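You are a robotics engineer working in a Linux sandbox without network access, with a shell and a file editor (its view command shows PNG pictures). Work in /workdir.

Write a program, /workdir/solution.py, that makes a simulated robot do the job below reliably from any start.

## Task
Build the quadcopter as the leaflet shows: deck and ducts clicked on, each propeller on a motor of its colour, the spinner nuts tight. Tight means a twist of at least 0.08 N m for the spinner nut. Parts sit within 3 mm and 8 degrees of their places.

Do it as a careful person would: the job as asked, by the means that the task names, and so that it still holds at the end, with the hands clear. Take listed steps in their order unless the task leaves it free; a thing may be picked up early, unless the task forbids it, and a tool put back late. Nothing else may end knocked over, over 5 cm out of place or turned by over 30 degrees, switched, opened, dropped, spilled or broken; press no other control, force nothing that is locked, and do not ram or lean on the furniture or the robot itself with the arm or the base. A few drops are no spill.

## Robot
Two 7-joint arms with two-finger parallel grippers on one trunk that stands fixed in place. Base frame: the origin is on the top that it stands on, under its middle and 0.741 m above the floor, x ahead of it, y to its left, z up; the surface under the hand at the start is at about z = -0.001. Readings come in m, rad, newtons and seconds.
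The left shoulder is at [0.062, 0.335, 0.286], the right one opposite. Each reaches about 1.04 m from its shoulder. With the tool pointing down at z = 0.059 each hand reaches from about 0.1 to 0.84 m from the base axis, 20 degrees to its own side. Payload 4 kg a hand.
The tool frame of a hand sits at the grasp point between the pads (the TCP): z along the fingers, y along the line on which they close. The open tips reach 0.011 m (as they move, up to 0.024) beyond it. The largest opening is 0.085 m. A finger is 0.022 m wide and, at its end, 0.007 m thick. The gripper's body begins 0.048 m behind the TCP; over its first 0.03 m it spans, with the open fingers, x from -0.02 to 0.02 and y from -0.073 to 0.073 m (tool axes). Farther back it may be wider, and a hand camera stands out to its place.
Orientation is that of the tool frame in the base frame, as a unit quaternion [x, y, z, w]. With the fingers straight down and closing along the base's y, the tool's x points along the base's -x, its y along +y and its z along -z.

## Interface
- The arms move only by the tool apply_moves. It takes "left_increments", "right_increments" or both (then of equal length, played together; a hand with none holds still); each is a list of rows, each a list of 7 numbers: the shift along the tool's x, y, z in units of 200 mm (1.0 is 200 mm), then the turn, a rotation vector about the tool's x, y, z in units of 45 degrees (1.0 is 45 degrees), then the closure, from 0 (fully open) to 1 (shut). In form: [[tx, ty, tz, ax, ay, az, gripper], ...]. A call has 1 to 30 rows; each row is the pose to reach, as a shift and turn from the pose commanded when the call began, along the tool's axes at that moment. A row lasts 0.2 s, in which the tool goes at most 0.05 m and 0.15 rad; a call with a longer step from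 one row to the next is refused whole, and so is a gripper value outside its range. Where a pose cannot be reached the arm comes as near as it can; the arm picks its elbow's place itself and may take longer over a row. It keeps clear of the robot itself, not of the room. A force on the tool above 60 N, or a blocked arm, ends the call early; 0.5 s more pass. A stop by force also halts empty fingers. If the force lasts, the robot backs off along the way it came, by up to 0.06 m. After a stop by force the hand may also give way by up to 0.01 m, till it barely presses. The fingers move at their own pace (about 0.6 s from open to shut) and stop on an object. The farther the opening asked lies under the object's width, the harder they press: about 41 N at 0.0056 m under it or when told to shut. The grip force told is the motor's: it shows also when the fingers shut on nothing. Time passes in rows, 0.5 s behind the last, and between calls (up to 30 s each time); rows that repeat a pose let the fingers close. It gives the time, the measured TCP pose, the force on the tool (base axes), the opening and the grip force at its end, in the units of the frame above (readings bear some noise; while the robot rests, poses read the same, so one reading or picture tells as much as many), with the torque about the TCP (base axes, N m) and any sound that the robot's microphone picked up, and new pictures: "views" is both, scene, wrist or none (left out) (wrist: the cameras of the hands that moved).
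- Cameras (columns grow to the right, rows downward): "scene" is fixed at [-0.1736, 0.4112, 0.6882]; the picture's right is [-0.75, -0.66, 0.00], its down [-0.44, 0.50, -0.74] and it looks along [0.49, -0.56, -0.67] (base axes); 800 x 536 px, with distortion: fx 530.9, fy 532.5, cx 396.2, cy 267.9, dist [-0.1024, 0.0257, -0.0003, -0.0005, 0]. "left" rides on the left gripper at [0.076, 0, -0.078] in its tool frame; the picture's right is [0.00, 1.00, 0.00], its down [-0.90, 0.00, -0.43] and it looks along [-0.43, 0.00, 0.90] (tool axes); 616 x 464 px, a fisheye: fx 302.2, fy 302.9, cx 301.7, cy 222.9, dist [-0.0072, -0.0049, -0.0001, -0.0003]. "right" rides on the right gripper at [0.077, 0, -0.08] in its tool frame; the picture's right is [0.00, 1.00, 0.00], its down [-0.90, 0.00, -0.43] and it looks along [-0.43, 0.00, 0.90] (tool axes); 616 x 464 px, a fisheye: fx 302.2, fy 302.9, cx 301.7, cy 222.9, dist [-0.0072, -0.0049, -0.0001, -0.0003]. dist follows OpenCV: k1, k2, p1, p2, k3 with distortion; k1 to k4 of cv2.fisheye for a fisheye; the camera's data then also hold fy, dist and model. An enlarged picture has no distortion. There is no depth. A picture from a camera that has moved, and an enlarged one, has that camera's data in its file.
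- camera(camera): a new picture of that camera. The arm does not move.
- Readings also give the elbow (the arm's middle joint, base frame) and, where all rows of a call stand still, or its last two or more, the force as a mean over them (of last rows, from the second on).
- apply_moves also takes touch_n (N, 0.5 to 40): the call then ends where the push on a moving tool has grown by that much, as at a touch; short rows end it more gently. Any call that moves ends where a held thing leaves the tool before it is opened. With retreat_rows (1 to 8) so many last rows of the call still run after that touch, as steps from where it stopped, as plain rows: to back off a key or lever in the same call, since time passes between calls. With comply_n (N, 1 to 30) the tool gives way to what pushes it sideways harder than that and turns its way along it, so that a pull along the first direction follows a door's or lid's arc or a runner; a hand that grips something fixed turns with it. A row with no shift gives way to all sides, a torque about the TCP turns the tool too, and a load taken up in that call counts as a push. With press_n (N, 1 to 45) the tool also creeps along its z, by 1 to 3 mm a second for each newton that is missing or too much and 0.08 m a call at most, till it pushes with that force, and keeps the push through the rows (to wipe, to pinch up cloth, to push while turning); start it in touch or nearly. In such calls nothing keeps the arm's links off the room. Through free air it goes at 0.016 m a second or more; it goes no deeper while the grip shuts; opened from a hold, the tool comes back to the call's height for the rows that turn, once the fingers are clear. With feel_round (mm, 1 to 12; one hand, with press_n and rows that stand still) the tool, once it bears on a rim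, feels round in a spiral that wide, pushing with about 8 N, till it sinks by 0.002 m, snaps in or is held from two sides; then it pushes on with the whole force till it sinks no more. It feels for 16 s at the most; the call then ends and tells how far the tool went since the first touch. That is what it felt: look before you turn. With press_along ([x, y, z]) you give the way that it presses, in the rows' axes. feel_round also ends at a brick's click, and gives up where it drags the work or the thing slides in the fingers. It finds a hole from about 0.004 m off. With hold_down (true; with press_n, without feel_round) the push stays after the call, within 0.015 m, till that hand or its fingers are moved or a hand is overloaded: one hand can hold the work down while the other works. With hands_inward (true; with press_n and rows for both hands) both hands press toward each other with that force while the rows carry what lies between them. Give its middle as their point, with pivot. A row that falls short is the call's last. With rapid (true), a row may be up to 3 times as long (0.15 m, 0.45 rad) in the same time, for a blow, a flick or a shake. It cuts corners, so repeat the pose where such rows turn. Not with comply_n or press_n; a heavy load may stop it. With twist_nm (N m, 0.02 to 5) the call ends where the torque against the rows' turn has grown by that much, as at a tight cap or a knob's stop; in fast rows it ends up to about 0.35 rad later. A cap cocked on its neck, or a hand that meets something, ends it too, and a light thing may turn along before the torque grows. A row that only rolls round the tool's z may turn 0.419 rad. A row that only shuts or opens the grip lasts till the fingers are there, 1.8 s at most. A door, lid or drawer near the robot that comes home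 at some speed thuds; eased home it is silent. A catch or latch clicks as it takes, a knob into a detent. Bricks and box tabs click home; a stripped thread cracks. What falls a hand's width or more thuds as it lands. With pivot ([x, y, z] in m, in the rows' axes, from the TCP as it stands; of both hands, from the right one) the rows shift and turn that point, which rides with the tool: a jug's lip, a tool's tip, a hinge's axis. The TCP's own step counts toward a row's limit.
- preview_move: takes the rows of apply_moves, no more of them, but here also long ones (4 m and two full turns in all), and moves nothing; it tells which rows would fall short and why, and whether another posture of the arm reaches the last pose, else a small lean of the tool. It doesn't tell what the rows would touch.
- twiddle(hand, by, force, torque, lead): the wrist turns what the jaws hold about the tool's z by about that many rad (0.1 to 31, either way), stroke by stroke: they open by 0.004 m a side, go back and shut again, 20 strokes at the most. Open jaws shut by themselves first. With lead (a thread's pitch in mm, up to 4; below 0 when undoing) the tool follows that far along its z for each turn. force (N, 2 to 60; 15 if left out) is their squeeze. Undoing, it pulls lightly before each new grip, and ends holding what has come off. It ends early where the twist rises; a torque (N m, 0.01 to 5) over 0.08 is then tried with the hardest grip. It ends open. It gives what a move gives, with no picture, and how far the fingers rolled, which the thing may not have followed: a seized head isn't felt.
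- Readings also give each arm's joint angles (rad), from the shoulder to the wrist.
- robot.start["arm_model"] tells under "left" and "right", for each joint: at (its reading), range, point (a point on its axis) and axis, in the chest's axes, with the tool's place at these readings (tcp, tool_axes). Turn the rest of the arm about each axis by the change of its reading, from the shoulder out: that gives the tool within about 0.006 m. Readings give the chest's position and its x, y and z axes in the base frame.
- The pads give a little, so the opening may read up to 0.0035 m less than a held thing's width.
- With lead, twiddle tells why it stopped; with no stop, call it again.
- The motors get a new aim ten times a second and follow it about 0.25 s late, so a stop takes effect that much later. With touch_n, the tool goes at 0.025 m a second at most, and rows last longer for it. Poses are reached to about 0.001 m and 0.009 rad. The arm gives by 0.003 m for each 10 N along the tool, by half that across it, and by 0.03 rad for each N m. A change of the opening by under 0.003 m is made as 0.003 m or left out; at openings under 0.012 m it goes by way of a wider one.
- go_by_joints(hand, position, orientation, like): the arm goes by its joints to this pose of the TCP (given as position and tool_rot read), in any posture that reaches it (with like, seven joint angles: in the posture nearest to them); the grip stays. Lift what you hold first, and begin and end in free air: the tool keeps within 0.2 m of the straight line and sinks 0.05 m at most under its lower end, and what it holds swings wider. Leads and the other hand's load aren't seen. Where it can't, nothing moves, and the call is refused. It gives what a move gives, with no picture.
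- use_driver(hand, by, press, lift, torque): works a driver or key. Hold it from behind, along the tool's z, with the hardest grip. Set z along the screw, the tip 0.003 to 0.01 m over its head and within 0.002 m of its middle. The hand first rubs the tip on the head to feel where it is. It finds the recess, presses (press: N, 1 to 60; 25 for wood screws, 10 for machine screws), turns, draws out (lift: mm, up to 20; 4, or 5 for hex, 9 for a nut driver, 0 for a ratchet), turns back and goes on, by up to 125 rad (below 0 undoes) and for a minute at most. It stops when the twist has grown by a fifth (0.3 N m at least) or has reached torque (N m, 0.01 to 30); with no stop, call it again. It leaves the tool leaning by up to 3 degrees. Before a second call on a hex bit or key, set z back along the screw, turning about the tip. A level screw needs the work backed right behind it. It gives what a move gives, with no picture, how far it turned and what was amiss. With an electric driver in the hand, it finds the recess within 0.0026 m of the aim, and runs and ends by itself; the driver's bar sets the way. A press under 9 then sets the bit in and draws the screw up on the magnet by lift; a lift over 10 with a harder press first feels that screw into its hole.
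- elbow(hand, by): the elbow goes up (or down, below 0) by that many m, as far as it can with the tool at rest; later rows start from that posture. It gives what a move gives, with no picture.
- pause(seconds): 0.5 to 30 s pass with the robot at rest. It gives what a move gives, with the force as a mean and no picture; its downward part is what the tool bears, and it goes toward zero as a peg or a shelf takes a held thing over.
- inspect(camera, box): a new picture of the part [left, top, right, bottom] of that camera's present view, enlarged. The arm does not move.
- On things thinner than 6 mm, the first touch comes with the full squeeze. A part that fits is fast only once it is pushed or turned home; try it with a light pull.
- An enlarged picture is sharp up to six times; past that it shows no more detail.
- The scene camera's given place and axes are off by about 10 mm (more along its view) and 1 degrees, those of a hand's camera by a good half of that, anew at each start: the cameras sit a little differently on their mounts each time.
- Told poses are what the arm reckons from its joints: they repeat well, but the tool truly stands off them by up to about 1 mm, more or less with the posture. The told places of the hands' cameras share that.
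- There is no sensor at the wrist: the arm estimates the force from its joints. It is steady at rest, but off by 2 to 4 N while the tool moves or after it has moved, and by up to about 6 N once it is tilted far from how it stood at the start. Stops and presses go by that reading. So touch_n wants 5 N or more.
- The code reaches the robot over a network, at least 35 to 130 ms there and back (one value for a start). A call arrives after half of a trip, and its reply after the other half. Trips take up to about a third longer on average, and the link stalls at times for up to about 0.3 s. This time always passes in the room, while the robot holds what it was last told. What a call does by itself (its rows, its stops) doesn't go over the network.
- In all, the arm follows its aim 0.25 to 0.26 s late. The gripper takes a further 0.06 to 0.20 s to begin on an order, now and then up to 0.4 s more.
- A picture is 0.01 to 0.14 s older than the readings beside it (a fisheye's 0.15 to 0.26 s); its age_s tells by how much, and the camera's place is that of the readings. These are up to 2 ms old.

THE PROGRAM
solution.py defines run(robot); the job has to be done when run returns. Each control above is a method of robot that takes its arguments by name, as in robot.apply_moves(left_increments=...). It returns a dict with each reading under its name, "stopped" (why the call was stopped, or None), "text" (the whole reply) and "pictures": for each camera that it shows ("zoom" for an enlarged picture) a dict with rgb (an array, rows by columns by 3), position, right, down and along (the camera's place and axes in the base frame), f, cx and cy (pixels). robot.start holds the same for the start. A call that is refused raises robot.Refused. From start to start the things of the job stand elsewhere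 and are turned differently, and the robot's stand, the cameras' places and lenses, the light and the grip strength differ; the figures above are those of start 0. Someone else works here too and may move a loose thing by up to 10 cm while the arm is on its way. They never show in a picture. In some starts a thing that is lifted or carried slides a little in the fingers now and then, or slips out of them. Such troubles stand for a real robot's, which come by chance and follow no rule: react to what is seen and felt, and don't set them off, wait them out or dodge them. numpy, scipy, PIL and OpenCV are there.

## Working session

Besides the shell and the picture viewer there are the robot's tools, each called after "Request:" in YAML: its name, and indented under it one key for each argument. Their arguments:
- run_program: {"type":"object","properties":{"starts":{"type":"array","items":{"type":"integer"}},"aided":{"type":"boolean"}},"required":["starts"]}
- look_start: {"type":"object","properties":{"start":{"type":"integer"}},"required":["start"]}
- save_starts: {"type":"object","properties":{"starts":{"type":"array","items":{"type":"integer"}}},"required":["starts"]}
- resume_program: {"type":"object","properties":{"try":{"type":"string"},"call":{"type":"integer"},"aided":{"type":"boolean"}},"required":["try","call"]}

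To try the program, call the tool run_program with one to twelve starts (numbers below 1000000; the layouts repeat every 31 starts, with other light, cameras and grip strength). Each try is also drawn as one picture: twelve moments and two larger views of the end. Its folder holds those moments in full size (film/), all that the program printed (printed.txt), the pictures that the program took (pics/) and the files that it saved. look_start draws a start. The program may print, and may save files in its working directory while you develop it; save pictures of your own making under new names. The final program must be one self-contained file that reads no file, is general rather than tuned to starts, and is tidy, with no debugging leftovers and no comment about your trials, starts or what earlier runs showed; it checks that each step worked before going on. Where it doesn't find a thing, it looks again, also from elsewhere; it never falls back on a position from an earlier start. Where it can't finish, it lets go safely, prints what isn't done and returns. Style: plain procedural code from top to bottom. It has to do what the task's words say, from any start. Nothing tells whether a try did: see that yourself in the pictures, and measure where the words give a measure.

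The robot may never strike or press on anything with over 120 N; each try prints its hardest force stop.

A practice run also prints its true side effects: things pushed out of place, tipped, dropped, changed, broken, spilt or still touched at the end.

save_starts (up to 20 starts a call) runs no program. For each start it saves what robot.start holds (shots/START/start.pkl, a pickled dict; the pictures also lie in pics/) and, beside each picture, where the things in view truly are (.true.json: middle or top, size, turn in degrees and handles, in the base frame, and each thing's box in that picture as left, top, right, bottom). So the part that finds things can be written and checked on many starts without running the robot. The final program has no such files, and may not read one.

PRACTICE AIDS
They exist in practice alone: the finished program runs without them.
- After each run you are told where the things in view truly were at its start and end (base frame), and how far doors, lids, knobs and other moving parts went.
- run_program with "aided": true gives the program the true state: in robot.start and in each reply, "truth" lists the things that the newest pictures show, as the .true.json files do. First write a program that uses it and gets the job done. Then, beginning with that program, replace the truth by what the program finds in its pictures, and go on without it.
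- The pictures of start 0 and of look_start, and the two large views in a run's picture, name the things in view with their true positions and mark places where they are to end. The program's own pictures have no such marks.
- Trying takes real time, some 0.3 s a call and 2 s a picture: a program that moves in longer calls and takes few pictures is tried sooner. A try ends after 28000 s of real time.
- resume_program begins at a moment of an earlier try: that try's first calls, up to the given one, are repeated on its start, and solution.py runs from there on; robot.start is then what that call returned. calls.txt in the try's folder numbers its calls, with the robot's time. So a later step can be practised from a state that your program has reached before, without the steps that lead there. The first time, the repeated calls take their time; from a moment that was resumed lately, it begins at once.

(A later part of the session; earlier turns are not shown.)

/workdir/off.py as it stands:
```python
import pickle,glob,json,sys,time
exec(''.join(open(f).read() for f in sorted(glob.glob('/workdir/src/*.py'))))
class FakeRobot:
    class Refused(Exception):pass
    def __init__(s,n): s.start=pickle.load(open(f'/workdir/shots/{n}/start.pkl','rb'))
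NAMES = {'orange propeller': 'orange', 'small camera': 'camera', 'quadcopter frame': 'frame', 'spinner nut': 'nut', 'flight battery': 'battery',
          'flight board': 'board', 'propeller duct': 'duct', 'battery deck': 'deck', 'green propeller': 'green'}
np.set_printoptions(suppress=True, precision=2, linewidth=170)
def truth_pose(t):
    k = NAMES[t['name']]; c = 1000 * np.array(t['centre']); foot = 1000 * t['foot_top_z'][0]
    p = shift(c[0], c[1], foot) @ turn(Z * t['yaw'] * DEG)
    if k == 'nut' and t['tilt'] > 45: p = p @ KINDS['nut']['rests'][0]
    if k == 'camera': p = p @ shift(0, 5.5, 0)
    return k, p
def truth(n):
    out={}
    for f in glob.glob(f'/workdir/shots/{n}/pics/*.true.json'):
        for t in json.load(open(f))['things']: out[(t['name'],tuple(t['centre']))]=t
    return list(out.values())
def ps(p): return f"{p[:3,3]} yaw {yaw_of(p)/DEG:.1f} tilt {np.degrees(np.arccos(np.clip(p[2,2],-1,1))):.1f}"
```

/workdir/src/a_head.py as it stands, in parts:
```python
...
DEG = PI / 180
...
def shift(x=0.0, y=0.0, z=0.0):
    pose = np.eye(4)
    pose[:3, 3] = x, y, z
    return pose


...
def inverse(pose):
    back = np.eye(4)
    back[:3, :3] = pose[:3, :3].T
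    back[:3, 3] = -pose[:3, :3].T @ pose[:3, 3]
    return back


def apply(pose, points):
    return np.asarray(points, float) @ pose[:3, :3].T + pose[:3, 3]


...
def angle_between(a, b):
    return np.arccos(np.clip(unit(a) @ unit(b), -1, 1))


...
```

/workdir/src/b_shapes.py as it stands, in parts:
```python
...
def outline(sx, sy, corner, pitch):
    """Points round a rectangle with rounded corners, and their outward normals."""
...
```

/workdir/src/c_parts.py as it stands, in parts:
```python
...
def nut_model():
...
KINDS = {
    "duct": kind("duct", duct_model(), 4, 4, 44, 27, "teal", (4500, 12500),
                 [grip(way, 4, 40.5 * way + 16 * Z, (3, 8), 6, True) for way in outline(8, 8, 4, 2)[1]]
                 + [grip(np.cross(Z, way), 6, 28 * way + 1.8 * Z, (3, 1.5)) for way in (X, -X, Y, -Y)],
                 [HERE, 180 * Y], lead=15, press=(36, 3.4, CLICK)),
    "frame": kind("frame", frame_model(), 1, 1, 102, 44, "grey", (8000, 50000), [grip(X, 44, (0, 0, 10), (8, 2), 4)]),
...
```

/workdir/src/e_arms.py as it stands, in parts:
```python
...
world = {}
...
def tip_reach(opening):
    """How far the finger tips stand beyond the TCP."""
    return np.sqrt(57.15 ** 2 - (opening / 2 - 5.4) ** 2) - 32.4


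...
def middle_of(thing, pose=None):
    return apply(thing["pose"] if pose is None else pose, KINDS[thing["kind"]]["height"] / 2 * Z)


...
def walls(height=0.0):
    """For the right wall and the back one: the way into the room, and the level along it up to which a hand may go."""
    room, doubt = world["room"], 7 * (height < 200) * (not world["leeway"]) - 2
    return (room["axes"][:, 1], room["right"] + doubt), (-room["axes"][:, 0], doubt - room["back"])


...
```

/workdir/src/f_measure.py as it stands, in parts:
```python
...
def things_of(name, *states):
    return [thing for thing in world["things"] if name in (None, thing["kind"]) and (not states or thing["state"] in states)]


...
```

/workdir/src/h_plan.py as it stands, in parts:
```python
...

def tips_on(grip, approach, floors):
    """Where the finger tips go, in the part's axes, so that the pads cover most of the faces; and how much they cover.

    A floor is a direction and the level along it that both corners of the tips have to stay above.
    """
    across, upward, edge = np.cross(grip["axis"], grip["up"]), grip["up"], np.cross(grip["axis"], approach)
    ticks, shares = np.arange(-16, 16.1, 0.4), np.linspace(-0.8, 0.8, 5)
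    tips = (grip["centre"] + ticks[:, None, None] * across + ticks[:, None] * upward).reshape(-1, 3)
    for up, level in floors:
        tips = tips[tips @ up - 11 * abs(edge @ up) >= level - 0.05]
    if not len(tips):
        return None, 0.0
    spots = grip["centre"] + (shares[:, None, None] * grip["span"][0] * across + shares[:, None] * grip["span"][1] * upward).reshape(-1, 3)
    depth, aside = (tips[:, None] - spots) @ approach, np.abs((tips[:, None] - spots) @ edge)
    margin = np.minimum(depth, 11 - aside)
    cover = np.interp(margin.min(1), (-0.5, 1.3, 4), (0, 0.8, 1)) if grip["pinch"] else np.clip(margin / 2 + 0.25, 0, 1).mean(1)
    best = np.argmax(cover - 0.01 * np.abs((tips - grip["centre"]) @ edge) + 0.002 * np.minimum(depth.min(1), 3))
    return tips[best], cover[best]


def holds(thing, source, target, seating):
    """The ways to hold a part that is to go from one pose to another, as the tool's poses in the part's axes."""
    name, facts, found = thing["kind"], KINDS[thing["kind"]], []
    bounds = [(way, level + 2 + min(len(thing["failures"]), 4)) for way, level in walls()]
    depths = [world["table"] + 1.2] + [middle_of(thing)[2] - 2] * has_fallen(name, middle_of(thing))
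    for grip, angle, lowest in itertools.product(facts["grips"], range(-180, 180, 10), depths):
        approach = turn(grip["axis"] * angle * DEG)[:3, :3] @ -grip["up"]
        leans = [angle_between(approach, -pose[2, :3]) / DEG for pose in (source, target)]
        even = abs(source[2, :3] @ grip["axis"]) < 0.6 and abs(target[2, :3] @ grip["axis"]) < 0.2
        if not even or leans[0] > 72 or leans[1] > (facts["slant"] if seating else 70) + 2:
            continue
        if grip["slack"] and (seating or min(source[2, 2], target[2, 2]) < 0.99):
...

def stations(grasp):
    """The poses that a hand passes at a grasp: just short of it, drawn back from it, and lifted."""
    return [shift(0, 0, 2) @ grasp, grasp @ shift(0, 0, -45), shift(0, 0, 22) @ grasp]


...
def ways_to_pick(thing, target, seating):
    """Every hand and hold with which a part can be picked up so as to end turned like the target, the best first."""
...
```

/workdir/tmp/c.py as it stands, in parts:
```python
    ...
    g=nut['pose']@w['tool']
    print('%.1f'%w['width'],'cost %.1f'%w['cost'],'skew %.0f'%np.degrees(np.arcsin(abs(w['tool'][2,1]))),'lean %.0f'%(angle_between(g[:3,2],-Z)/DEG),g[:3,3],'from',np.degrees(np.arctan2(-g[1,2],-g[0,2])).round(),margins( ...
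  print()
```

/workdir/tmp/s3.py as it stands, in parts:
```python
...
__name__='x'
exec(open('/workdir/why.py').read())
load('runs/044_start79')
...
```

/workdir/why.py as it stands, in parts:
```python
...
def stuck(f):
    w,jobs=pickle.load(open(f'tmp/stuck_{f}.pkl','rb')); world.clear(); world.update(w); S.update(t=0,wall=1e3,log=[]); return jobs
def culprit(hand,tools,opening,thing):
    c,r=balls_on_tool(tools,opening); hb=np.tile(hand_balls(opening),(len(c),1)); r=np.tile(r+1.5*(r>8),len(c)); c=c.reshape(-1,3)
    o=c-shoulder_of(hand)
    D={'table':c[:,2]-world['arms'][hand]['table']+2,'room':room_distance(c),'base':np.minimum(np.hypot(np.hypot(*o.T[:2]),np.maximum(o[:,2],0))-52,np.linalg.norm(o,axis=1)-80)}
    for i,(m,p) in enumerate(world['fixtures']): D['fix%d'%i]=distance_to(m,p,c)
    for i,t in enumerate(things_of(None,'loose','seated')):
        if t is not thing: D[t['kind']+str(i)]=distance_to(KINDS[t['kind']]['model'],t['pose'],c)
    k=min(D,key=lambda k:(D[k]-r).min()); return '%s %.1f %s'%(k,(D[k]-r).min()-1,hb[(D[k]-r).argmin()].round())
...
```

View /workdir/runs/044_start79/map_end.png

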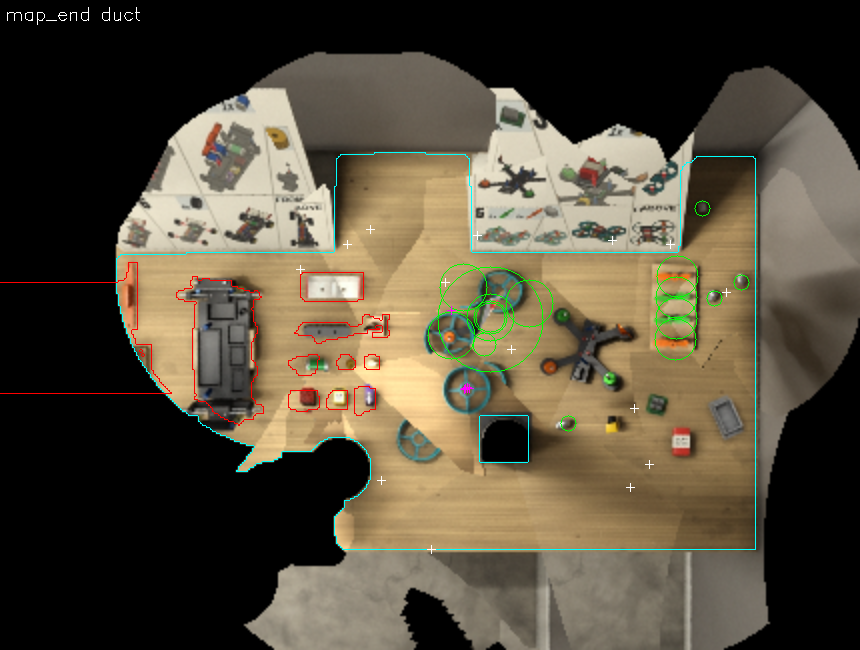

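```bash
cd /workdir && export OMP_NUM_THREADS=1 OPENBLAS_NUM_THREADS=1; (timeout 500 python3 dry.py runs/044_start79 -v > tmp/d79.txt &) ; timeout 500 python3 dry.py runs/020_start11 -v > tmp/d11.txt; sleep 100; grep -v "^mount [^n]" tmp/d79.txt | cut -c1-230; grep -v "^mount [^n]" tmp/d11.txt | cut -c1-230
```

```text
relocate duct left [ 353.94 -320.33   -4.65] yaw 50.6 tilt 0.0 -> [ 472.   -128.     -4.32] yaw 110.6 tilt 0.0 hold [-10.48  39.12  30.65] yaw -165.0 tilt 180.0 True
relocate frame right [ 237.45 -495.31   -4.42] yaw -104.2 tilt 0.1 -> [ 300.   -300.     -4.32] yaw -104.2 tilt 0.0 hold [ 0.    2.67 25.15] yaw 90.0 tilt 170.0 True
relocate deck right [ 102.02 -772.11   -4.72] yaw 114.5 tilt 0.0 -> [552.   -64.    -4.32] yaw -5.5 tilt 0.0 hold [ 0.   -6.34 29.61] yaw -90.0 tilt 160.0 True
relocate nut right [  87.58 -447.91    3.49] yaw 113.8 tilt 90.0 -> [ 440.   -144.     -4.32] yaw 83.8 tilt 0.0 hold [-15.14  -0.    22.58] yaw -180.0 tilt 150.0 True
mount nut right [ 440.   -144.     -4.67] yaw 83.8 tilt 0.0 -> [68. 50. 36.] yaw -120.0 tilt 0.0 hold [ 0.   -0.   27.88] yaw -60.0 tilt 180.0 True
relocate nut right [ 353.75 -752.51    3.46] yaw 157.7 tilt 90.0 -> [ 440.   -144.     -4.32] yaw 67.7 tilt 0.0 hold [-15.14  -0.    22.58] yaw -180.0 tilt 150.0 True
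mount nut right [ 440.   -144.     -4.67] yaw 67.7 tilt 0.0 -> [-68.  50.  36.] yaw 0.0 tilt 0.0 hold [ 0.   -0.   27.88] yaw -30.0 tilt 180.0 True
relocate nut right [ 386.05 -801.29    3.48] yaw 12.4 tilt 90.0 -> [ 450.56 -142.28    3.83] yaw -170.8 tilt 90.0 hold [-19.93  -1.11   7.33] yaw -64.6 tilt 77.3 True
relocate nut left [ 450.56 -142.28    3.48] yaw -170.8 tilt 90.0 -> [ 440.   -144.     -4.32] yaw 9.2 tilt 0.0 hold [-19.31  -0.    19.87] yaw 0.0 tilt 130.0 True
mount nut left [ 440.   -144.     -3.98] yaw 9.2 tilt 0.0 -> [-68. -50.  36.] yaw 90.0 tilt 0.0 hold [ 0.   -0.   27.88] yaw -60.0 tilt 180.0 True
relocate nut right [ 513.16 -727.33    3.49] yaw 6.1 tilt 90.0 -> [ 369.49 -551.51    3.83] yaw -52.5 tilt 90.0 hold [-18.28  -0.     6.  ] yaw 0.0 tilt 90.0 True
relocate nut right [ 369.49 -551.51    3.48] yaw -52.5 tilt 90.0 -> [ 374.61 -549.39    3.83] yaw -82.5 tilt 90.0 hold [-18.28  -0.     6.  ] yaw 0.0 tilt 90.0 True
relocate nut right [ 374.61 -549.39    3.48] yaw -82.5 tilt 90.0 -> [ 369.49 -551.51    3.83] yaw -52.5 tilt 90.0 hold [-18.28  -0.     6.  ] yaw 0.0 tilt 90.0 True
relocate nut right [ 369.49 -551.51    3.48] yaw -52.5 tilt 90.0 -> [ 374.61 -549.39    3.83] yaw -82.5 tilt 90.0 hold [-18.28  -0.     6.  ] yaw 0.0 tilt 90.0 True
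relocate nut right [ 374.61 -549.39    3.48] yaw -82.5 tilt 90.0 -> [ 369.49 -551.51    3.83] yaw -52.5 tilt 90.0 hold [-18.28  -0.     6.  ] yaw 0.0 tilt 90.0 True
relocate nut right [ 369.49 -551.51    3.48] yaw -52.5 tilt 90.0 -> [ 374.61 -549.39    3.83] yaw -82.5 tilt 90.0 hold [-18.28  -0.     6.  ] yaw 0.0 tilt 90.0 True
_start79   MISSING [('nut', [[375.0, -549.0]])] cpu 159 robot 1508 wall 3 r:duct.l r:fram.r came.r boar.r r:deck.r deck.l batt.r duct.l duct.r duct.l duct.l oran.r gree.r oran.r gree.r r:nut.r nut.r r:nut.r nut.r r:nut.r r:nut.l n
relocate frame left [ 371.21 -318.02   -3.29] yaw -133.5 tilt 0.3 -> [ 360.   -300.     -4.28] yaw -133.5 tilt 0.0 hold [ 0.   -2.67 25.15] yaw 90.0 tilt 170.0 True
relocate board right [ 146.49 -401.53   -4.17] yaw 165.5 tilt 0.0 -> [376.   -32.    -4.28] yaw -164.5 tilt 0.0 hold [-10.64   0.    31.8 ] yaw 180.0 tilt 150.0 True
relocate deck right [ 127.14 -488.28   -4.33] yaw 114.8 tilt 0.0 -> [376.   -32.    -4.28] yaw -95.2 tilt 0.0 hold [  0.   -10.52  28.78] yaw 90.0 tilt 140.0 True
relocate nut right [ 411.65 -610.07    4.07] yaw -103.3 tilt 90.0 -> [415.29 -88.16   3.88] yaw -132.9 tilt 90.0 hold [-19.51  -0.     2.51] yaw 0.0 tilt 80.0 True
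relocate nut left [415.29 -88.16   4.08] yaw -132.9 tilt 90.0 -> [456.   -64.    -4.28] yaw -12.9 tilt 0.0 hold [-20.18  -0.    17.54] yaw 0.0 tilt 120.0 True
mount nut right [456.   -64.    -4.48] yaw -12.9 tilt 0.0 -> [68. 50. 36.] yaw 150.0 tilt 0.0 hold [ 0.    0.   27.88] yaw 60.0 tilt 180.0 True
relocate nut right [ 224.89 -402.5     4.1 ] yaw -158.1 tilt 90.0 -> [366.95 -71.86   3.88] yaw -130.5 tilt 90.0 hold [-20.    -0.     3.16] yaw 0.0 tilt 70.0 True
relocate nut left [366.95 -71.86   4.08] yaw -130.5 tilt 90.0 -> [360.   -80.    -4.28] yaw -160.5 tilt 0.0 hold [-20.18  -0.    17.54] yaw 0.0 tilt 120.0 True
mount nut right [360.   -80.    -4.48] yaw -160.5 tilt 0.0 -> [-68.  50.  36.] yaw 150.0 tilt 0.0 hold [ 0.    0.   27.88] yaw -150.0 tilt 180.0 True
relocate nut right [ 490.68 -613.86    4.08] yaw 8.8 tilt 90.0 -> [ 431.72 -102.78    3.88] yaw 39.3 tilt 90.0 hold [-18.28  -0.     6.  ] yaw 0.0 tilt 90.0 True
relocate nut right [ 431.72 -102.78    4.08] yaw 39.3 tilt 90.0 -> [440.   -96.    -4.28] yaw -20.7 tilt 0.0 hold [-20.18  -0.    17.54] yaw 0.0 tilt 120.0 True
mount nut right [440.   -96.    -4.08] yaw -20.7 tilt 0.0 -> [-68. -50.  36.] yaw 0.0 tilt 0.0 hold [ 0.    0.   27.88] yaw 60.0 tilt 180.0 True
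_start11   MISSING [('nut', [[523.0, -680.0]])] cpu 93 robot 1423 wall 2 r:fram.l came.r r:boar.r boar.r r:deck.r deck.r batt.l duct.l duct.r duct.r duct.l oran.r gree.r oran.r gree.r r:nut.r r:nut.l nut.r r:nut.r r:nut.l nut.r r:
```

```bash
cd /workdir && export OMP_NUM_THREADS=1 OPENBLAS_NUM_THREADS=1; python3 tmp/pin.py '044_*'; cat > tmp/s4.py <<'E'
import sys; D=sys.argv[1:]; sys.argv=sys.argv[:1]
__name__='x'
exec(open('/workdir/why.py').read())
jobs=stuck('11_nut'); nut=things_of('nut','loose')[0]; print(ps(nut['pose']),nut['rolls'],nut['failures'],world['slot'],[(middle_of(nut)@w-l).round(1) for w,l in walls()])
model=nut_model()
skin = np.vstack([-0.01 * Z, model["edges"][:, :3]] + [limb[:3] + limb[6] * outline(8, 8, 4, 0.3)[1] for limb in model["limbs"]])
def margins(rel,w):
    p=apply(inverse(rel),skin); o=[]
    for q in (p[p[:,1].argmax()],p[p[:,1].argmin()]): o+=[11-abs(q[0]),tip_reach(w)-q[2]]
    return np.round(o,1)
old=open('src_bak14/h_plan.py').read(); old=old[old.index('def tips_on'):old.index('def stations')]
for k in range(2):
  if k: exec(old)
  for lee in (False,True):
    world['leeway']=lee; print(k,lee)
    for w in ways_to_pick(nut, shift(0,0,world['table'])@KINDS['nut']['rests'][0], False)[:14]:
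        g=nut['pose']@w['tool']
        print('%.1f'%w['width'],'cost %.1f'%w['cost'],'skew %.0f'%np.degrees(np.arcsin(abs(w['tool'][2,1]))),'lean %.0f'%(angle_between(g[:3,2],-Z)/DEG),g[:3,3],margins(w['tool'],w['width']),culprit('right',[stations(g)[0]@shift(0,0,-b) for b in range(0,45,3)]+stations(g),w['opening'],nut))
E
timeout 300 python3 tmp/s4.py
```

```text
044_start105 w22.3 src tilt 90.0 -> 90.0 cost 3.34 hold [-19.09   1.71   9.7 ] 74.7 97.6 ok ['0.0163']
044_start105 w21.4 src tilt 90.0 -> 90.0 cost 9.18 hold [-17.29  12.39  10.68] -140.0 90.0 ok ['0.0209']
044_start105 w16.3 src tilt 90.0 -> 0.0 cost 10.37 hold [-20.18  -0.    17.54] 0.0 120.0 DROP ['0.0324']
044_start108 w16.3 src tilt 90.0 -> 0.0 cost 9.30 hold [-20.18  -0.    17.54] 0.0 120.0 DROP ['0.0316']
044_start108 w16.3 src tilt 0.0 -> 0.0 cost 2.78 hold [ 0.   -0.   27.88] -60.0 180.0 setF ['0.0333']
044_start108 w18.7 src tilt 90.0 -> 90.0 cost 0.80 hold [-20.21   0.     9.5 ] 0.0 90.0 ok ['0.0165']
044_start108 w16.3 src tilt 90.0 -> 0.0 cost 9.80 hold [-17.47  -0.    21.71] -180.0 140.0 DROP ['0.0333']
044_start108 w18.7 src tilt 90.0 -> 90.0 cost 2.20 hold [-20.21   0.     9.5 ] 0.0 90.0 ok ['0.0165']
044_start112 w16.3 src tilt 90.0 -> 90.0 cost 0.77 hold [-18.28  -0.     6.  ] 0.0 90.0 setF ['0.0164']
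044_start113 w16.3 src tilt 90.0 -> 0.0 cost 10.15 hold [-19.31  -0.    19.87] 0.0 130.0 DROP ['0.0317']
044_start113 w16.3 src tilt 90.0 -> 90.0 cost 0.94 hold [-18.28  -0.     6.  ] 0.0 90.0 DROP ['0.0324']
044_start113 w18.7 src tilt 90.0 -> 90.0 cost 0.63 hold [-20.21   0.     9.5 ] 0.0 90.0 ok ['0.0156']
044_start113 w23.5 src tilt 90.0 -> 90.0 cost 6.36 hold [-19.75  -9.06  14.07] -56.3 104.5 NOGRIP ['0.0391']
044_start113 w23.3 src tilt 90.0 -> 90.0 cost 6.62 hold [-19.79 -10.12  13.12] -58.4 99.8 ok ['0.0235']
044_start125 w23.5 src tilt 90.0 -> 90.0 cost 11.23 hold [-14.77  14.37  17.14] -153.4 115.7 setF ['0.0397']
044_start125 w21.2 src tilt 90.0 -> 90.0 cost 2.20 hold [-19.34   1.73  12.49] -5.0 98.6 ok ['0.0195']
044_start135 w18.7 src tilt 90.0 -> 90.0 cost 3.20 hold [-19.93   1.25   4.85] -5.4 70.7 ok ['0.0164']
044_start135 w16.3 src tilt 90.0 -> 90.0 cost 2.13 hold [-19.51  -0.     2.51] 0.0 80.0 DROP ['0.0324']
044_start135 w18.7 src tilt 90.0 -> 90.0 cost 1.25 hold [-20.21  -0.     9.5 ] -0.0 90.0 ok ['0.0164']
044_start135 w23.3 src tilt 90.0 -> 90.0 cost 7.57 hold [-19.99   5.81   7.32] 68.8 83.3 NOGRIP ['0.0394']
044_start135 w23.3 src tilt 90.0 -> 90.0 cost 8.44 hold [-19.99   6.18   7.18] 68.8 83.3 NOGRIP ['0.0386']
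044_start135 w23.3 src tilt 90.0 -> 90.0 cost 10.17 hold [-19.99   6.94   6.91] 68.8 83.3 NOGRIP ['0.0386']
044_start135 w23.3 src tilt 90.0 -> 90.0 cost 5.22 hold [-19.88   5.37  11.39] 68.8 96.7 NOGRIP ['0.0386']
044_start135 w23.3 src tilt 90.0 -> 90.0 cost 6.40 hold [-19.88   6.5   11.8 ] 68.8 96.7 NOGRIP []
044_start135 w23.3 src tilt 89.9 -> 90.0 cost 7.28 hold [-19.88   5.75  11.52] 68.8 96.7 ok ['0.0226']
044_start135 w18.7 src tilt 118.8 -> 90.0 cost 2.25 hold [-14.51  -2.15   1.48] 8.5 61.1 ok ['0.016']
044_start156 w23.5 src tilt 90.0 -> 90.0 cost 11.26 hold [-14.77  14.37  17.14] -153.4 115.7 setF ['0.0394']
044_start156 w21.2 src tilt 90.0 -> 90.0 cost 2.20 hold [-19.34   1.73  12.49] -5.0 98.6 ok ['0.0197']
044_start76 w21.2 src tilt 90.0 -> 90.0 cost 0.99 hold [-20.11   0.     9.5 ] 0.0 90.0 ok ['0.0197']
044_start78 w18.7 src tilt 90.0 -> 90.0 cost 4.12 hold [-19.93   1.25   4.85] -5.4 70.7 ok ['0.0164']
044_start80 w23.1 src tilt 90.0 -> 90.0 cost 2.86 hold [-19.03   1.18   9.25] 77.0 96.4 ok ['0.0233']
044_start80 w18.7 src tilt 90.0 -> 90.0 cost 1.28 hold [-20.21   0.     9.5 ] 0.0 90.0 ok ['0.0163']
044_start83 w18.7 src tilt 90.0 -> 90.0 cost 1.64 hold [-19.44  -0.9   12.86] 2.6 99.7 ok ['0.0163']
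044_start83 w23.3 src tilt 90.0 -> 90.0 cost 9.88 hold [-14.86  10.31   5.68] -151.5 72.8 ok ['0.0228']
('flat', 0, 0, 'ok') 44
('flat', 0, 0, 'setF') 1
('flat', 2, 0, 'DROP') 4
('flat', 2, 0, 'ok') 45
('flat', 2, 2, 'DROP') 2
('flat', 2, 2, 'ok') 10
('flat', 2, 2, 'setF') 1
('flat', 3, 2, 'ok') 4
('odd', 2, 2, 'NOGRIP') 6
('odd', 2, 2, 'ok') 17
('odd', 2, 2, 'setF') 2
('odd', 3, 2, 'ok') 1
[ 523.33 -680.2     4.07] yaw -1.4 tilt 90.0 0 [] -471.81442119741433 [np.float64(21.9), np.float64(135.3)]
0 False
0 True
1 False
1 True
23.3 cost 4.5 skew 70 lean 20 [ 536.09 -671.66   23.95] [10.8  3.4  8.6  3.5] room 1.8 [-41.   0. -93.  20.]
```

```bash
cd /workdir && n=$(grep -n "take_hold <nut.*w23.46" runs/044_start125/log.txt | head -1 | cut -d: -f1); sed -n "$n,$((n+50))p" runs/044_start125/log.txt | cut -c1-250
```

```text
  > take_hold <nut loose [  74.29 -450.58    7.94] yaw -26.4 tilt 90.0> <plan right w23.46639636502674 o39.46639636502674 cost 11.23 hold [-14.77  14.37  17.14] yaw -153.4 tilt 115.7 target [312.67  21.32   8.03] yaw 93.6 tilt 90.0> [call 594 t 1232.
    > travel left [350.13 400.08 340.  ] yaw 17.2 tilt 180.0 [call 594 t 1232.6]
      SWING left delta [-0.6  -0.51  0.21  0.4  -0.2   0.09 -0.7 ] max 0.70 time 2.8 joint err 0.130 pose err [0.74 0.01]
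    < travel True  (4.2s)
    > travel right [ 128.51 -423.79   45.21] yaw -146.4 tilt 120.0 [  96.04 -445.34   24.71] yaw -146.4 tilt 120.0 [ 128.51 -423.79   45.21] yaw -146.4 tilt 120.0 [  96.04 -445.34   44.71] yaw -146.4 tilt 120.0 [call 597 t 1246.4]
    < travel True  (10.2s)
    fit 220 nut e0.75 c0.98 ok [  74.62 -451.35    8.04] yaw -27.1 tilt 90.0 moved [ 0.33 -0.77  0.12]
    #603 preview_move {} pos [0] F None M None open None None  ["right hand would fall short: row 1 (row 1: the arm would meet the robot's body; short by 0.015 m and 0.0 rad; no clear posture reaches the last pose from here; it does with the tool tur
    #604 preview_move {} pos [0] F None M None open None None  ['every row is in reach']
    fit 221 nut e0.73 c0.98 ok [  74.78 -451.06    8.04] yaw -26.9 tilt 90.0 moved [0.15 0.29 0.12]
    #607 preview_move {} pos [0] F None M None open None None  ["right hand would fall short: row 1 (row 1: the arm would meet the robot's body; short by 0.006 m and 0.035 rad; no clear posture reaches the last pose from here; it does with the tool t
    #608 preview_move {} pos [0] F None M None open None None  ['every row is in reach']
    #610 apply_moves {'touch_n': 7} pos [  96.4 -448.3   22.7] F [-2.3, -0.8, -1.3] M [0.04, -0.12, -0.03] open 0.0397 0.1  []
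  < take_hold True  (20.3s)
  > lift right [call 611 t 1270.2]
  < lift True  (2.2s)
  > set_down right [312.67  21.32   8.03] yaw 93.6 tilt 90.0 [call 612 t 1273.3]
    > travel right [297.5   37.41  58.58] yaw -26.4 tilt 120.0 [297.5   37.41  24.58] yaw -26.4 tilt 120.0 [262.6   54.76  45.08] yaw -26.4 tilt 120.0 [297.5   37.41  44.58] yaw -26.4 tilt 120.0 [call 612 t 1273.3]
    < travel True  (26.4s)
    > sight_load right [call 618 t 1297.1]
      fit 222 nut e0.77 c0.98 ok [313.01  22.96  45.96] yaw 100.1 tilt 92.3 moved [1.69 0.05 0.86]
    < sight_load True held [-0.83  6.61 24.15] yaw 171.3 tilt 119.6 (1.3s)
  < set_down False  (27.7s)
  > put_away right [call 619 t 1297.1]
    > plan_shift <nut held [313.01  22.96  45.96] yaw 100.1 tilt 92.3> [-10.7    0.     8.15] yaw 0.0 tilt 90.0 fn [{'hand': 'right', 'tool': array([[ -0.91,   0.14,   0.39, -11.07],
       [ -0. [call 620 t 1299.5]
    < plan_shift <plan right w23.46639636502674 oNone cost 1.14 hold [-11.07  14.75  16.95] yaw -165.0 tilt 119.6 target [409.88  21.47   8.03] yaw 100.1 tilt 90.0>  (0.1s)
    > set_down right [409.88  21.47   8.03] yaw 100.1 tilt 90.0 [call 620 t 1299.5]
      > travel right [392.38  35.56  54.99] yaw -22.3 tilt 112.9 [392.38  35.56  20.99] yaw -22.3 tilt 112.9 [354.02  51.29  36.5 ] yaw -22.3 tilt 112.9 [392.38  35.56  40.99] yaw -22.3 tilt 112.9 [call 620 t 1299.5]
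        REFUSED go_by_joints it found no way there; nothing moved [ 0.92  0.2   0.    1.71 -0.05  0.21 -1.02] [ 0.69  0.39 -0.09  1.71 -1.03 -1.36  0.13] [ 654.32 -128.16  607.12]
      < travel True  (17.5s)
      > sight_load right [call 626 t 1320.1]
        fit 223 nut e0.87 c0.98 ok [409.43  21.97  43.72] yaw 101.4 tilt 89.4 moved [ 0.16  0.16 -0.02]
      < sight_load True held [-0.85  6.4  24.23] yaw 171.1 tilt 121.1 (0.8s)
      #629 apply_moves {'touch_n': 8} pos [392.2  35.9  25.9] F [-2.3, 0.5, 0.6] M [0.16, 0.1, 0.07] open 0.0231 42.6  []
      #630 apply_moves {'touch_n': 7} pos [392.1  35.7  20.3] F [-1.8, 0.5, 2.4] M [0.22, 0.22, -0.05] open 0.0231 42.8  []
      > let_go right loose 14 [call 630 t 1325.4]
      < let_go None  (2.0s)
      fit 224 nut e0.80 c0.98 ok [408.59  20.84   7.99] yaw 101.9 tilt 90.0 moved [-1.29 -0.62  0.07]
    < set_down True  (25.4s)
  < put_away None  (27.0s)
< relocate False  (77.1s)
==== ADVANCE ['nut', 'nut', 'nut'] call 633
> building_sites 0 [call 633 t 1328.8]
< building_sites [array([[  -0.22,    0.97,    0.  ,  317.12],
       [  -0.97,   -0.22,    0.  ,  (0.2s)
> plan_seating <nut loose [408.59  20.84   7.99] yaw 101.9 tilt 90.0> [-68. -50.  36.] yaw 0.0 tilt 0.0 [call 633 t 1328.8]
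< plan_seating None  (0.1s)
> plan_seating <nut loose [ 322.05 -476.43    7.93] yaw -9.0 tilt 90.0> [-68. -50.  36.] yaw 0.0 tilt 0.0 [call 633 t 1328.8]
< plan_seating None  (0.1s)
> plan_seating <nut loose [ 533.63 -482.29    7.88] yaw 146.0 tilt 90.0> [-68. -50.  36.] yaw 0.0 tilt 0.0 [call 633 t 1328.8]
```

```bash
cd /workdir && n=$(grep -n "take_hold <nut.*w23.3" runs/044_start135/log.txt | head -1 | cut -d: -f1); sed -n "$n,\$p" runs/044_start135/log.txt | grep -v "plan_s\|building_sites\|^       \[\|put_away\|relocate" | head -70 | cut -c1-230
```

```text
  > take_hold <nut loose [ 524.   -679.69    4.71] yaw -0.8 tilt 90.0> <plan right w23.305787148704965 o39.305787148704965 cost 7.57 hold [-19.99   5.81   7.32] yaw 68.8 tilt 83.3 target [456.16 -85.3    3.42] yaw -90.8 tilt 90.0>
    > travel left [350.2 400.  340. ] yaw 17.2 tilt 180.0 [call 751 t 1703.0]
    < travel True  (12.5s)
    > travel right [ 526.35 -659.45   66.99] yaw 109.2 tilt 160.0 [ 531.4  -673.99   26.71] yaw 109.2 tilt 160.0 [ 526.35 -659.45   66.99] yaw 109.2 tilt 160.0 [ 531.4  -673.99   46.71] yaw 109.2 tilt 160.0 [call 754 t 1743.4]
    < travel True  (4.2s)
    fit 257 nut e0.85 c0.97 ok [ 524.16 -678.61    4.74] yaw -0.9 tilt 90.0 moved [0.16 1.08 0.04]
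    fit 258 nut e0.84 c0.97 ok [ 524.07 -679.21    4.83] yaw -1.0 tilt 90.0 moved [-0.08 -0.6   0.13]
    #762 apply_moves {'touch_n': 7} pos [ 531.6 -668.4   28.2] F [-0.3, 2.1, 2.5] M [-0.08, -0.17, -0.04] open 0.0394 0.0 STOP ["stopped in row 12 (right hand): the force on the tool changed by as much as was asked; the commanded 
  < take_hold False  (22.9s)
==== ADVANCE ['nut', 'nut'] call 763
  > take_hold <nut loose [ 524.07 -679.21    4.83] yaw -1.0 tilt 90.0> <plan right w23.305787148704965 o39.305787148704965 cost 8.44 hold [-19.99   6.18   7.18] yaw 68.8 tilt 83.3 target [456.19 -85.3    3.42] yaw -91.0 tilt 90.0>
    > travel right [ 526.36 -658.6    67.11] yaw 109.0 tilt 160.0 [ 531.37 -673.16   26.83] yaw 109.0 tilt 160.0 [ 526.36 -658.6    67.11] yaw 109.0 tilt 160.0 [ 531.37 -673.16   46.83] yaw 109.0 tilt 160.0 [call 764 t 1780.6]
    < travel True  (0.4s)
    fit 259 nut e0.84 c0.97 ok [ 524.44 -679.39    4.82] yaw -1.0 tilt 90.0 moved [ 0.37 -0.18  0.12]
    fit 260 nut e0.83 c0.97 ok [ 524.16 -678.96    4.81] yaw -1.0 tilt 90.0 moved [-0.28  0.42  0.11]
    #770 apply_moves {'touch_n': 7} pos [ 530.6 -668.5   29.5] F [-0.7, 3.3, 0.2] M [-0.09, -0.25, -0.08] open 0.0386 0.0 STOP ["stopped in row 11 (right hand): the force on the tool changed by as much as was asked; the commanded 
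  < take_hold False  (16.6s)
> make_room [{'kind': 'nut', 'pose': array([[   0.  ,    0.02,    1.  ,  524.16],
  > slide_leaflet [call 771 t 1790.3]
    > travel right [ 511.55 -590.49  154.76] yaw -5.8 tilt 120.0 [ 546.02 -593.96  134.76] yaw -5.8 tilt 120.0 [ 516.81 -538.26  154.76] yaw -5.8 tilt 120.0 [ 551.28 -541.73  134.76] yaw -5.8 tilt 120.0 [call 772 t 1791.5]
    < travel True  (5.3s)
    #776 apply_moves {'touch_n': 8} pos [ 550.9 -541.6  135.2] F [-0.3, 1.3, 3.1] M [-0.38, 0.25, 0.06] open 0.0 32.0  []
  < slide_leaflet True  (16.2s)
< make_room True  (16.3s)
==== ADVANCE ['nut', 'nut'] call 779
  > take_hold <nut loose [ 524.16 -678.96    4.81] yaw -1.0 tilt 90.0> <plan right w23.305787148704965 o39.305787148704965 cost 10.17 hold [-19.99   6.94   6.91] yaw 68.8 tilt 83.3 target [456.19 -85.3    3.42] yaw -91.0 tilt 90.0
    > travel right [ 526.18 -657.6    67.09] yaw 109.0 tilt 160.0 [ 531.19 -672.15   26.8 ] yaw 109.0 tilt 160.0 [ 526.18 -657.6    67.09] yaw 109.0 tilt 160.0 [ 531.19 -672.15   46.8 ] yaw 109.0 tilt 160.0 [call 780 t 1831.5]
    < travel True  (6.6s)
    fit 261 nut e0.82 c0.97 ok [ 524.05 -678.35    4.73] yaw -0.9 tilt 90.0 moved [-0.11  0.61  0.03]
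    fit 262 nut e0.82 c0.97 ok [ 524.14 -678.88    4.68] yaw -1.1 tilt 90.0 moved [ 0.09 -0.52 -0.02]
    #789 apply_moves {'touch_n': 7} pos [ 530.4 -668.6   28.7] F [-0.3, 3.3, 1.1] M [-0.02, -0.22, -0.06] open 0.0386 0.0 STOP ["stopped in row 12 (right hand): the force on the tool changed by as much as was asked; the commanded 
  < take_hold False  (26.6s)
==== ADVANCE ['nut', 'nut'] call 790
  > take_hold <nut loose [ 524.14 -678.88    4.68] yaw -1.1 tilt 90.0> <plan right w23.305787148704965 o39.305787148704965 cost 5.22 hold [-19.88   5.37  11.39] yaw 68.8 tilt 96.7 target [450.82 -86.64   3.42] yaw -61.1 tilt 90.0>
    > travel right [ 541.15 -659.35   66.84] yaw 68.9 tilt 160.0 [ 535.62 -673.72   26.55] yaw 68.9 tilt 160.0 [ 541.15 -659.35   66.84] yaw 68.9 tilt 160.0 [ 535.62 -673.72   46.55] yaw 68.9 tilt 160.0 [call 791 t 1870.5]
    < travel True  (2.8s)
    fit 263 nut e0.76 c0.97 ok [ 525.2  -679.17    4.9 ] yaw -1.0 tilt 90.0 moved [ 1.06 -0.29  0.2 ]
    fit 264 nut e0.79 c0.98 ok [ 524.55 -679.29    4.92] yaw -1.2 tilt 90.0 moved [-0.65 -0.12  0.22]
    #799 apply_moves {'touch_n': 7} pos [ 537.4 -671.9   25.6] F [0.1, 1.5, 2.8] M [-0.02, -0.12, 0.1] open 0.0386 0.0 STOP ["stopped in row 13 (right hand): the force on the tool changed by as much as was asked; the commanded pos
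  < take_hold False  (17.6s)
==== ADVANCE ['nut', 'nut'] call 800
  > take_hold <nut loose [ 524.55 -679.29    4.92] yaw -1.2 tilt 90.0> <plan right w23.305787148704965 o39.305787148704965 cost 6.40 hold [-19.88   6.5   11.8 ] yaw 68.8 tilt 96.7 target [450.85 -86.62   3.42] yaw -61.2 tilt 90.0>
    > travel right [ 542.06 -658.7    67.09] yaw 68.8 tilt 160.0 [ 536.49 -673.05   26.8 ] yaw 68.8 tilt 160.0 [ 542.06 -658.7    67.09] yaw 68.8 tilt 160.0 [ 536.49 -673.05   46.8 ] yaw 68.8 tilt 160.0 [call 801 t 1902.6]
    < travel True  (0.5s)
    fit 265 nut e0.76 c0.97 ok [ 524.94 -678.49    4.66] yaw -1.1 tilt 90.0 moved [ 0.39  0.79 -0.04]
    fit 266 nut e0.82 c0.98 ok [ 525.15 -678.56    5.69] yaw -1.0 tilt 89.9 moved [-2.43 -5.46 -4.75]
  < take_hold False  (10.3s)
> make_room [{'kind': 'nut', 'pose': array([[   0.  ,    0.02,    1.  ,  525.15],
< make_room False  (0.1s)
==== ADVANCE ['nut', 'nut'] call 805
  > take_hold <nut loose [ 525.15 -678.56    5.69] yaw -1.0 tilt 89.9> <plan right w23.305787148704965 o39.305787148704965 cost 7.28 hold [-19.88   5.75  11.52] yaw 68.8 tilt 96.7 target [450.82 -86.64   3.42] yaw -61.0 tilt 90.0>
    > travel right [ 542.04 -664.21   69.43] yaw 69.5 tilt 164.7 [ 536.69 -674.79   28.02] yaw 69.5 tilt 164.7 [ 542.04 -664.21   69.43] yaw 69.5 tilt 164.7 [ 536.69 -674.79   48.02] yaw 69.5 tilt 164.7 [call 806 t 1925.9]
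    < travel True  (1.0s)
    fit 267 nut e0.73 c0.97 ok [ 524.27 -678.45    4.79] yaw -1.0 tilt 90.0 moved [-0.88  0.11  0.09]
    fit 268 nut e0.78 c0.98 ok [ 524.34 -679.15    4.89] yaw -1.2 tilt 90.0 moved [ 0.07 -0.71  0.19]
    #812 apply_moves {'touch_n': 7} pos [ 536.3 -671.8   25.2] F [0.1, 3.2, 4.9] M [-0.03, -0.31, 0.0] open 0.0386 0.0  []
  < take_hold True  (16.7s)
  > lift right [call 813 t 1936.2]
  < lift True  (2.6s)
  > set_down right [450.82 -86.64   3.42] yaw -61.0 tilt 90.0 [call 814 t 1939.3]
    > travel right [462.63 -93.75  60.81] yaw 9.0 tilt 160.0 [462.63 -93.75  26.81] yaw 9.0 tilt 160.0 [477.84 -91.35  67.1 ] yaw 9.0 tilt 160.0 [462.63 -93.75  46.81] yaw 9.0 tilt 160.0 [call 814 t 1939.3]
    < travel True  (7.9s)
    > sight_load right [call 817 t 1949.2]
      fit 269 nut e0.81 c0.98 ok [450.75 -85.75  40.48] yaw -66.0 tilt 88.7 moved [ 0.52  0.6  -0.17]
    < sight_load True held [-2.41 -9.38 22.47] yaw 76.3 tilt 96.2 (0.8s)
    #820 apply_moves {'touch_n': 8} pos [462.5 -94.   31. ] F [1.1, -0.3, 2.9] M [0.18, -0.11, -0.06] open 0.0226 40.6  []
    #821 apply_moves {'touch_n': 7} pos [462.7 -93.8  25.4] F [1.6, -0.4, 2.5] M [0.07, 0.05, -0.12] open 0.0226 40.6  []
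    > let_go right loose 14 [call 821 t 1954.2]
    < let_go None  (1.6s)
    fit 270 nut e0.79 c0.97 ok [449.19 -86.86   4.64] yaw -63.0 tilt 90.0 moved [ 0.77 -0.22 -0.06]
```

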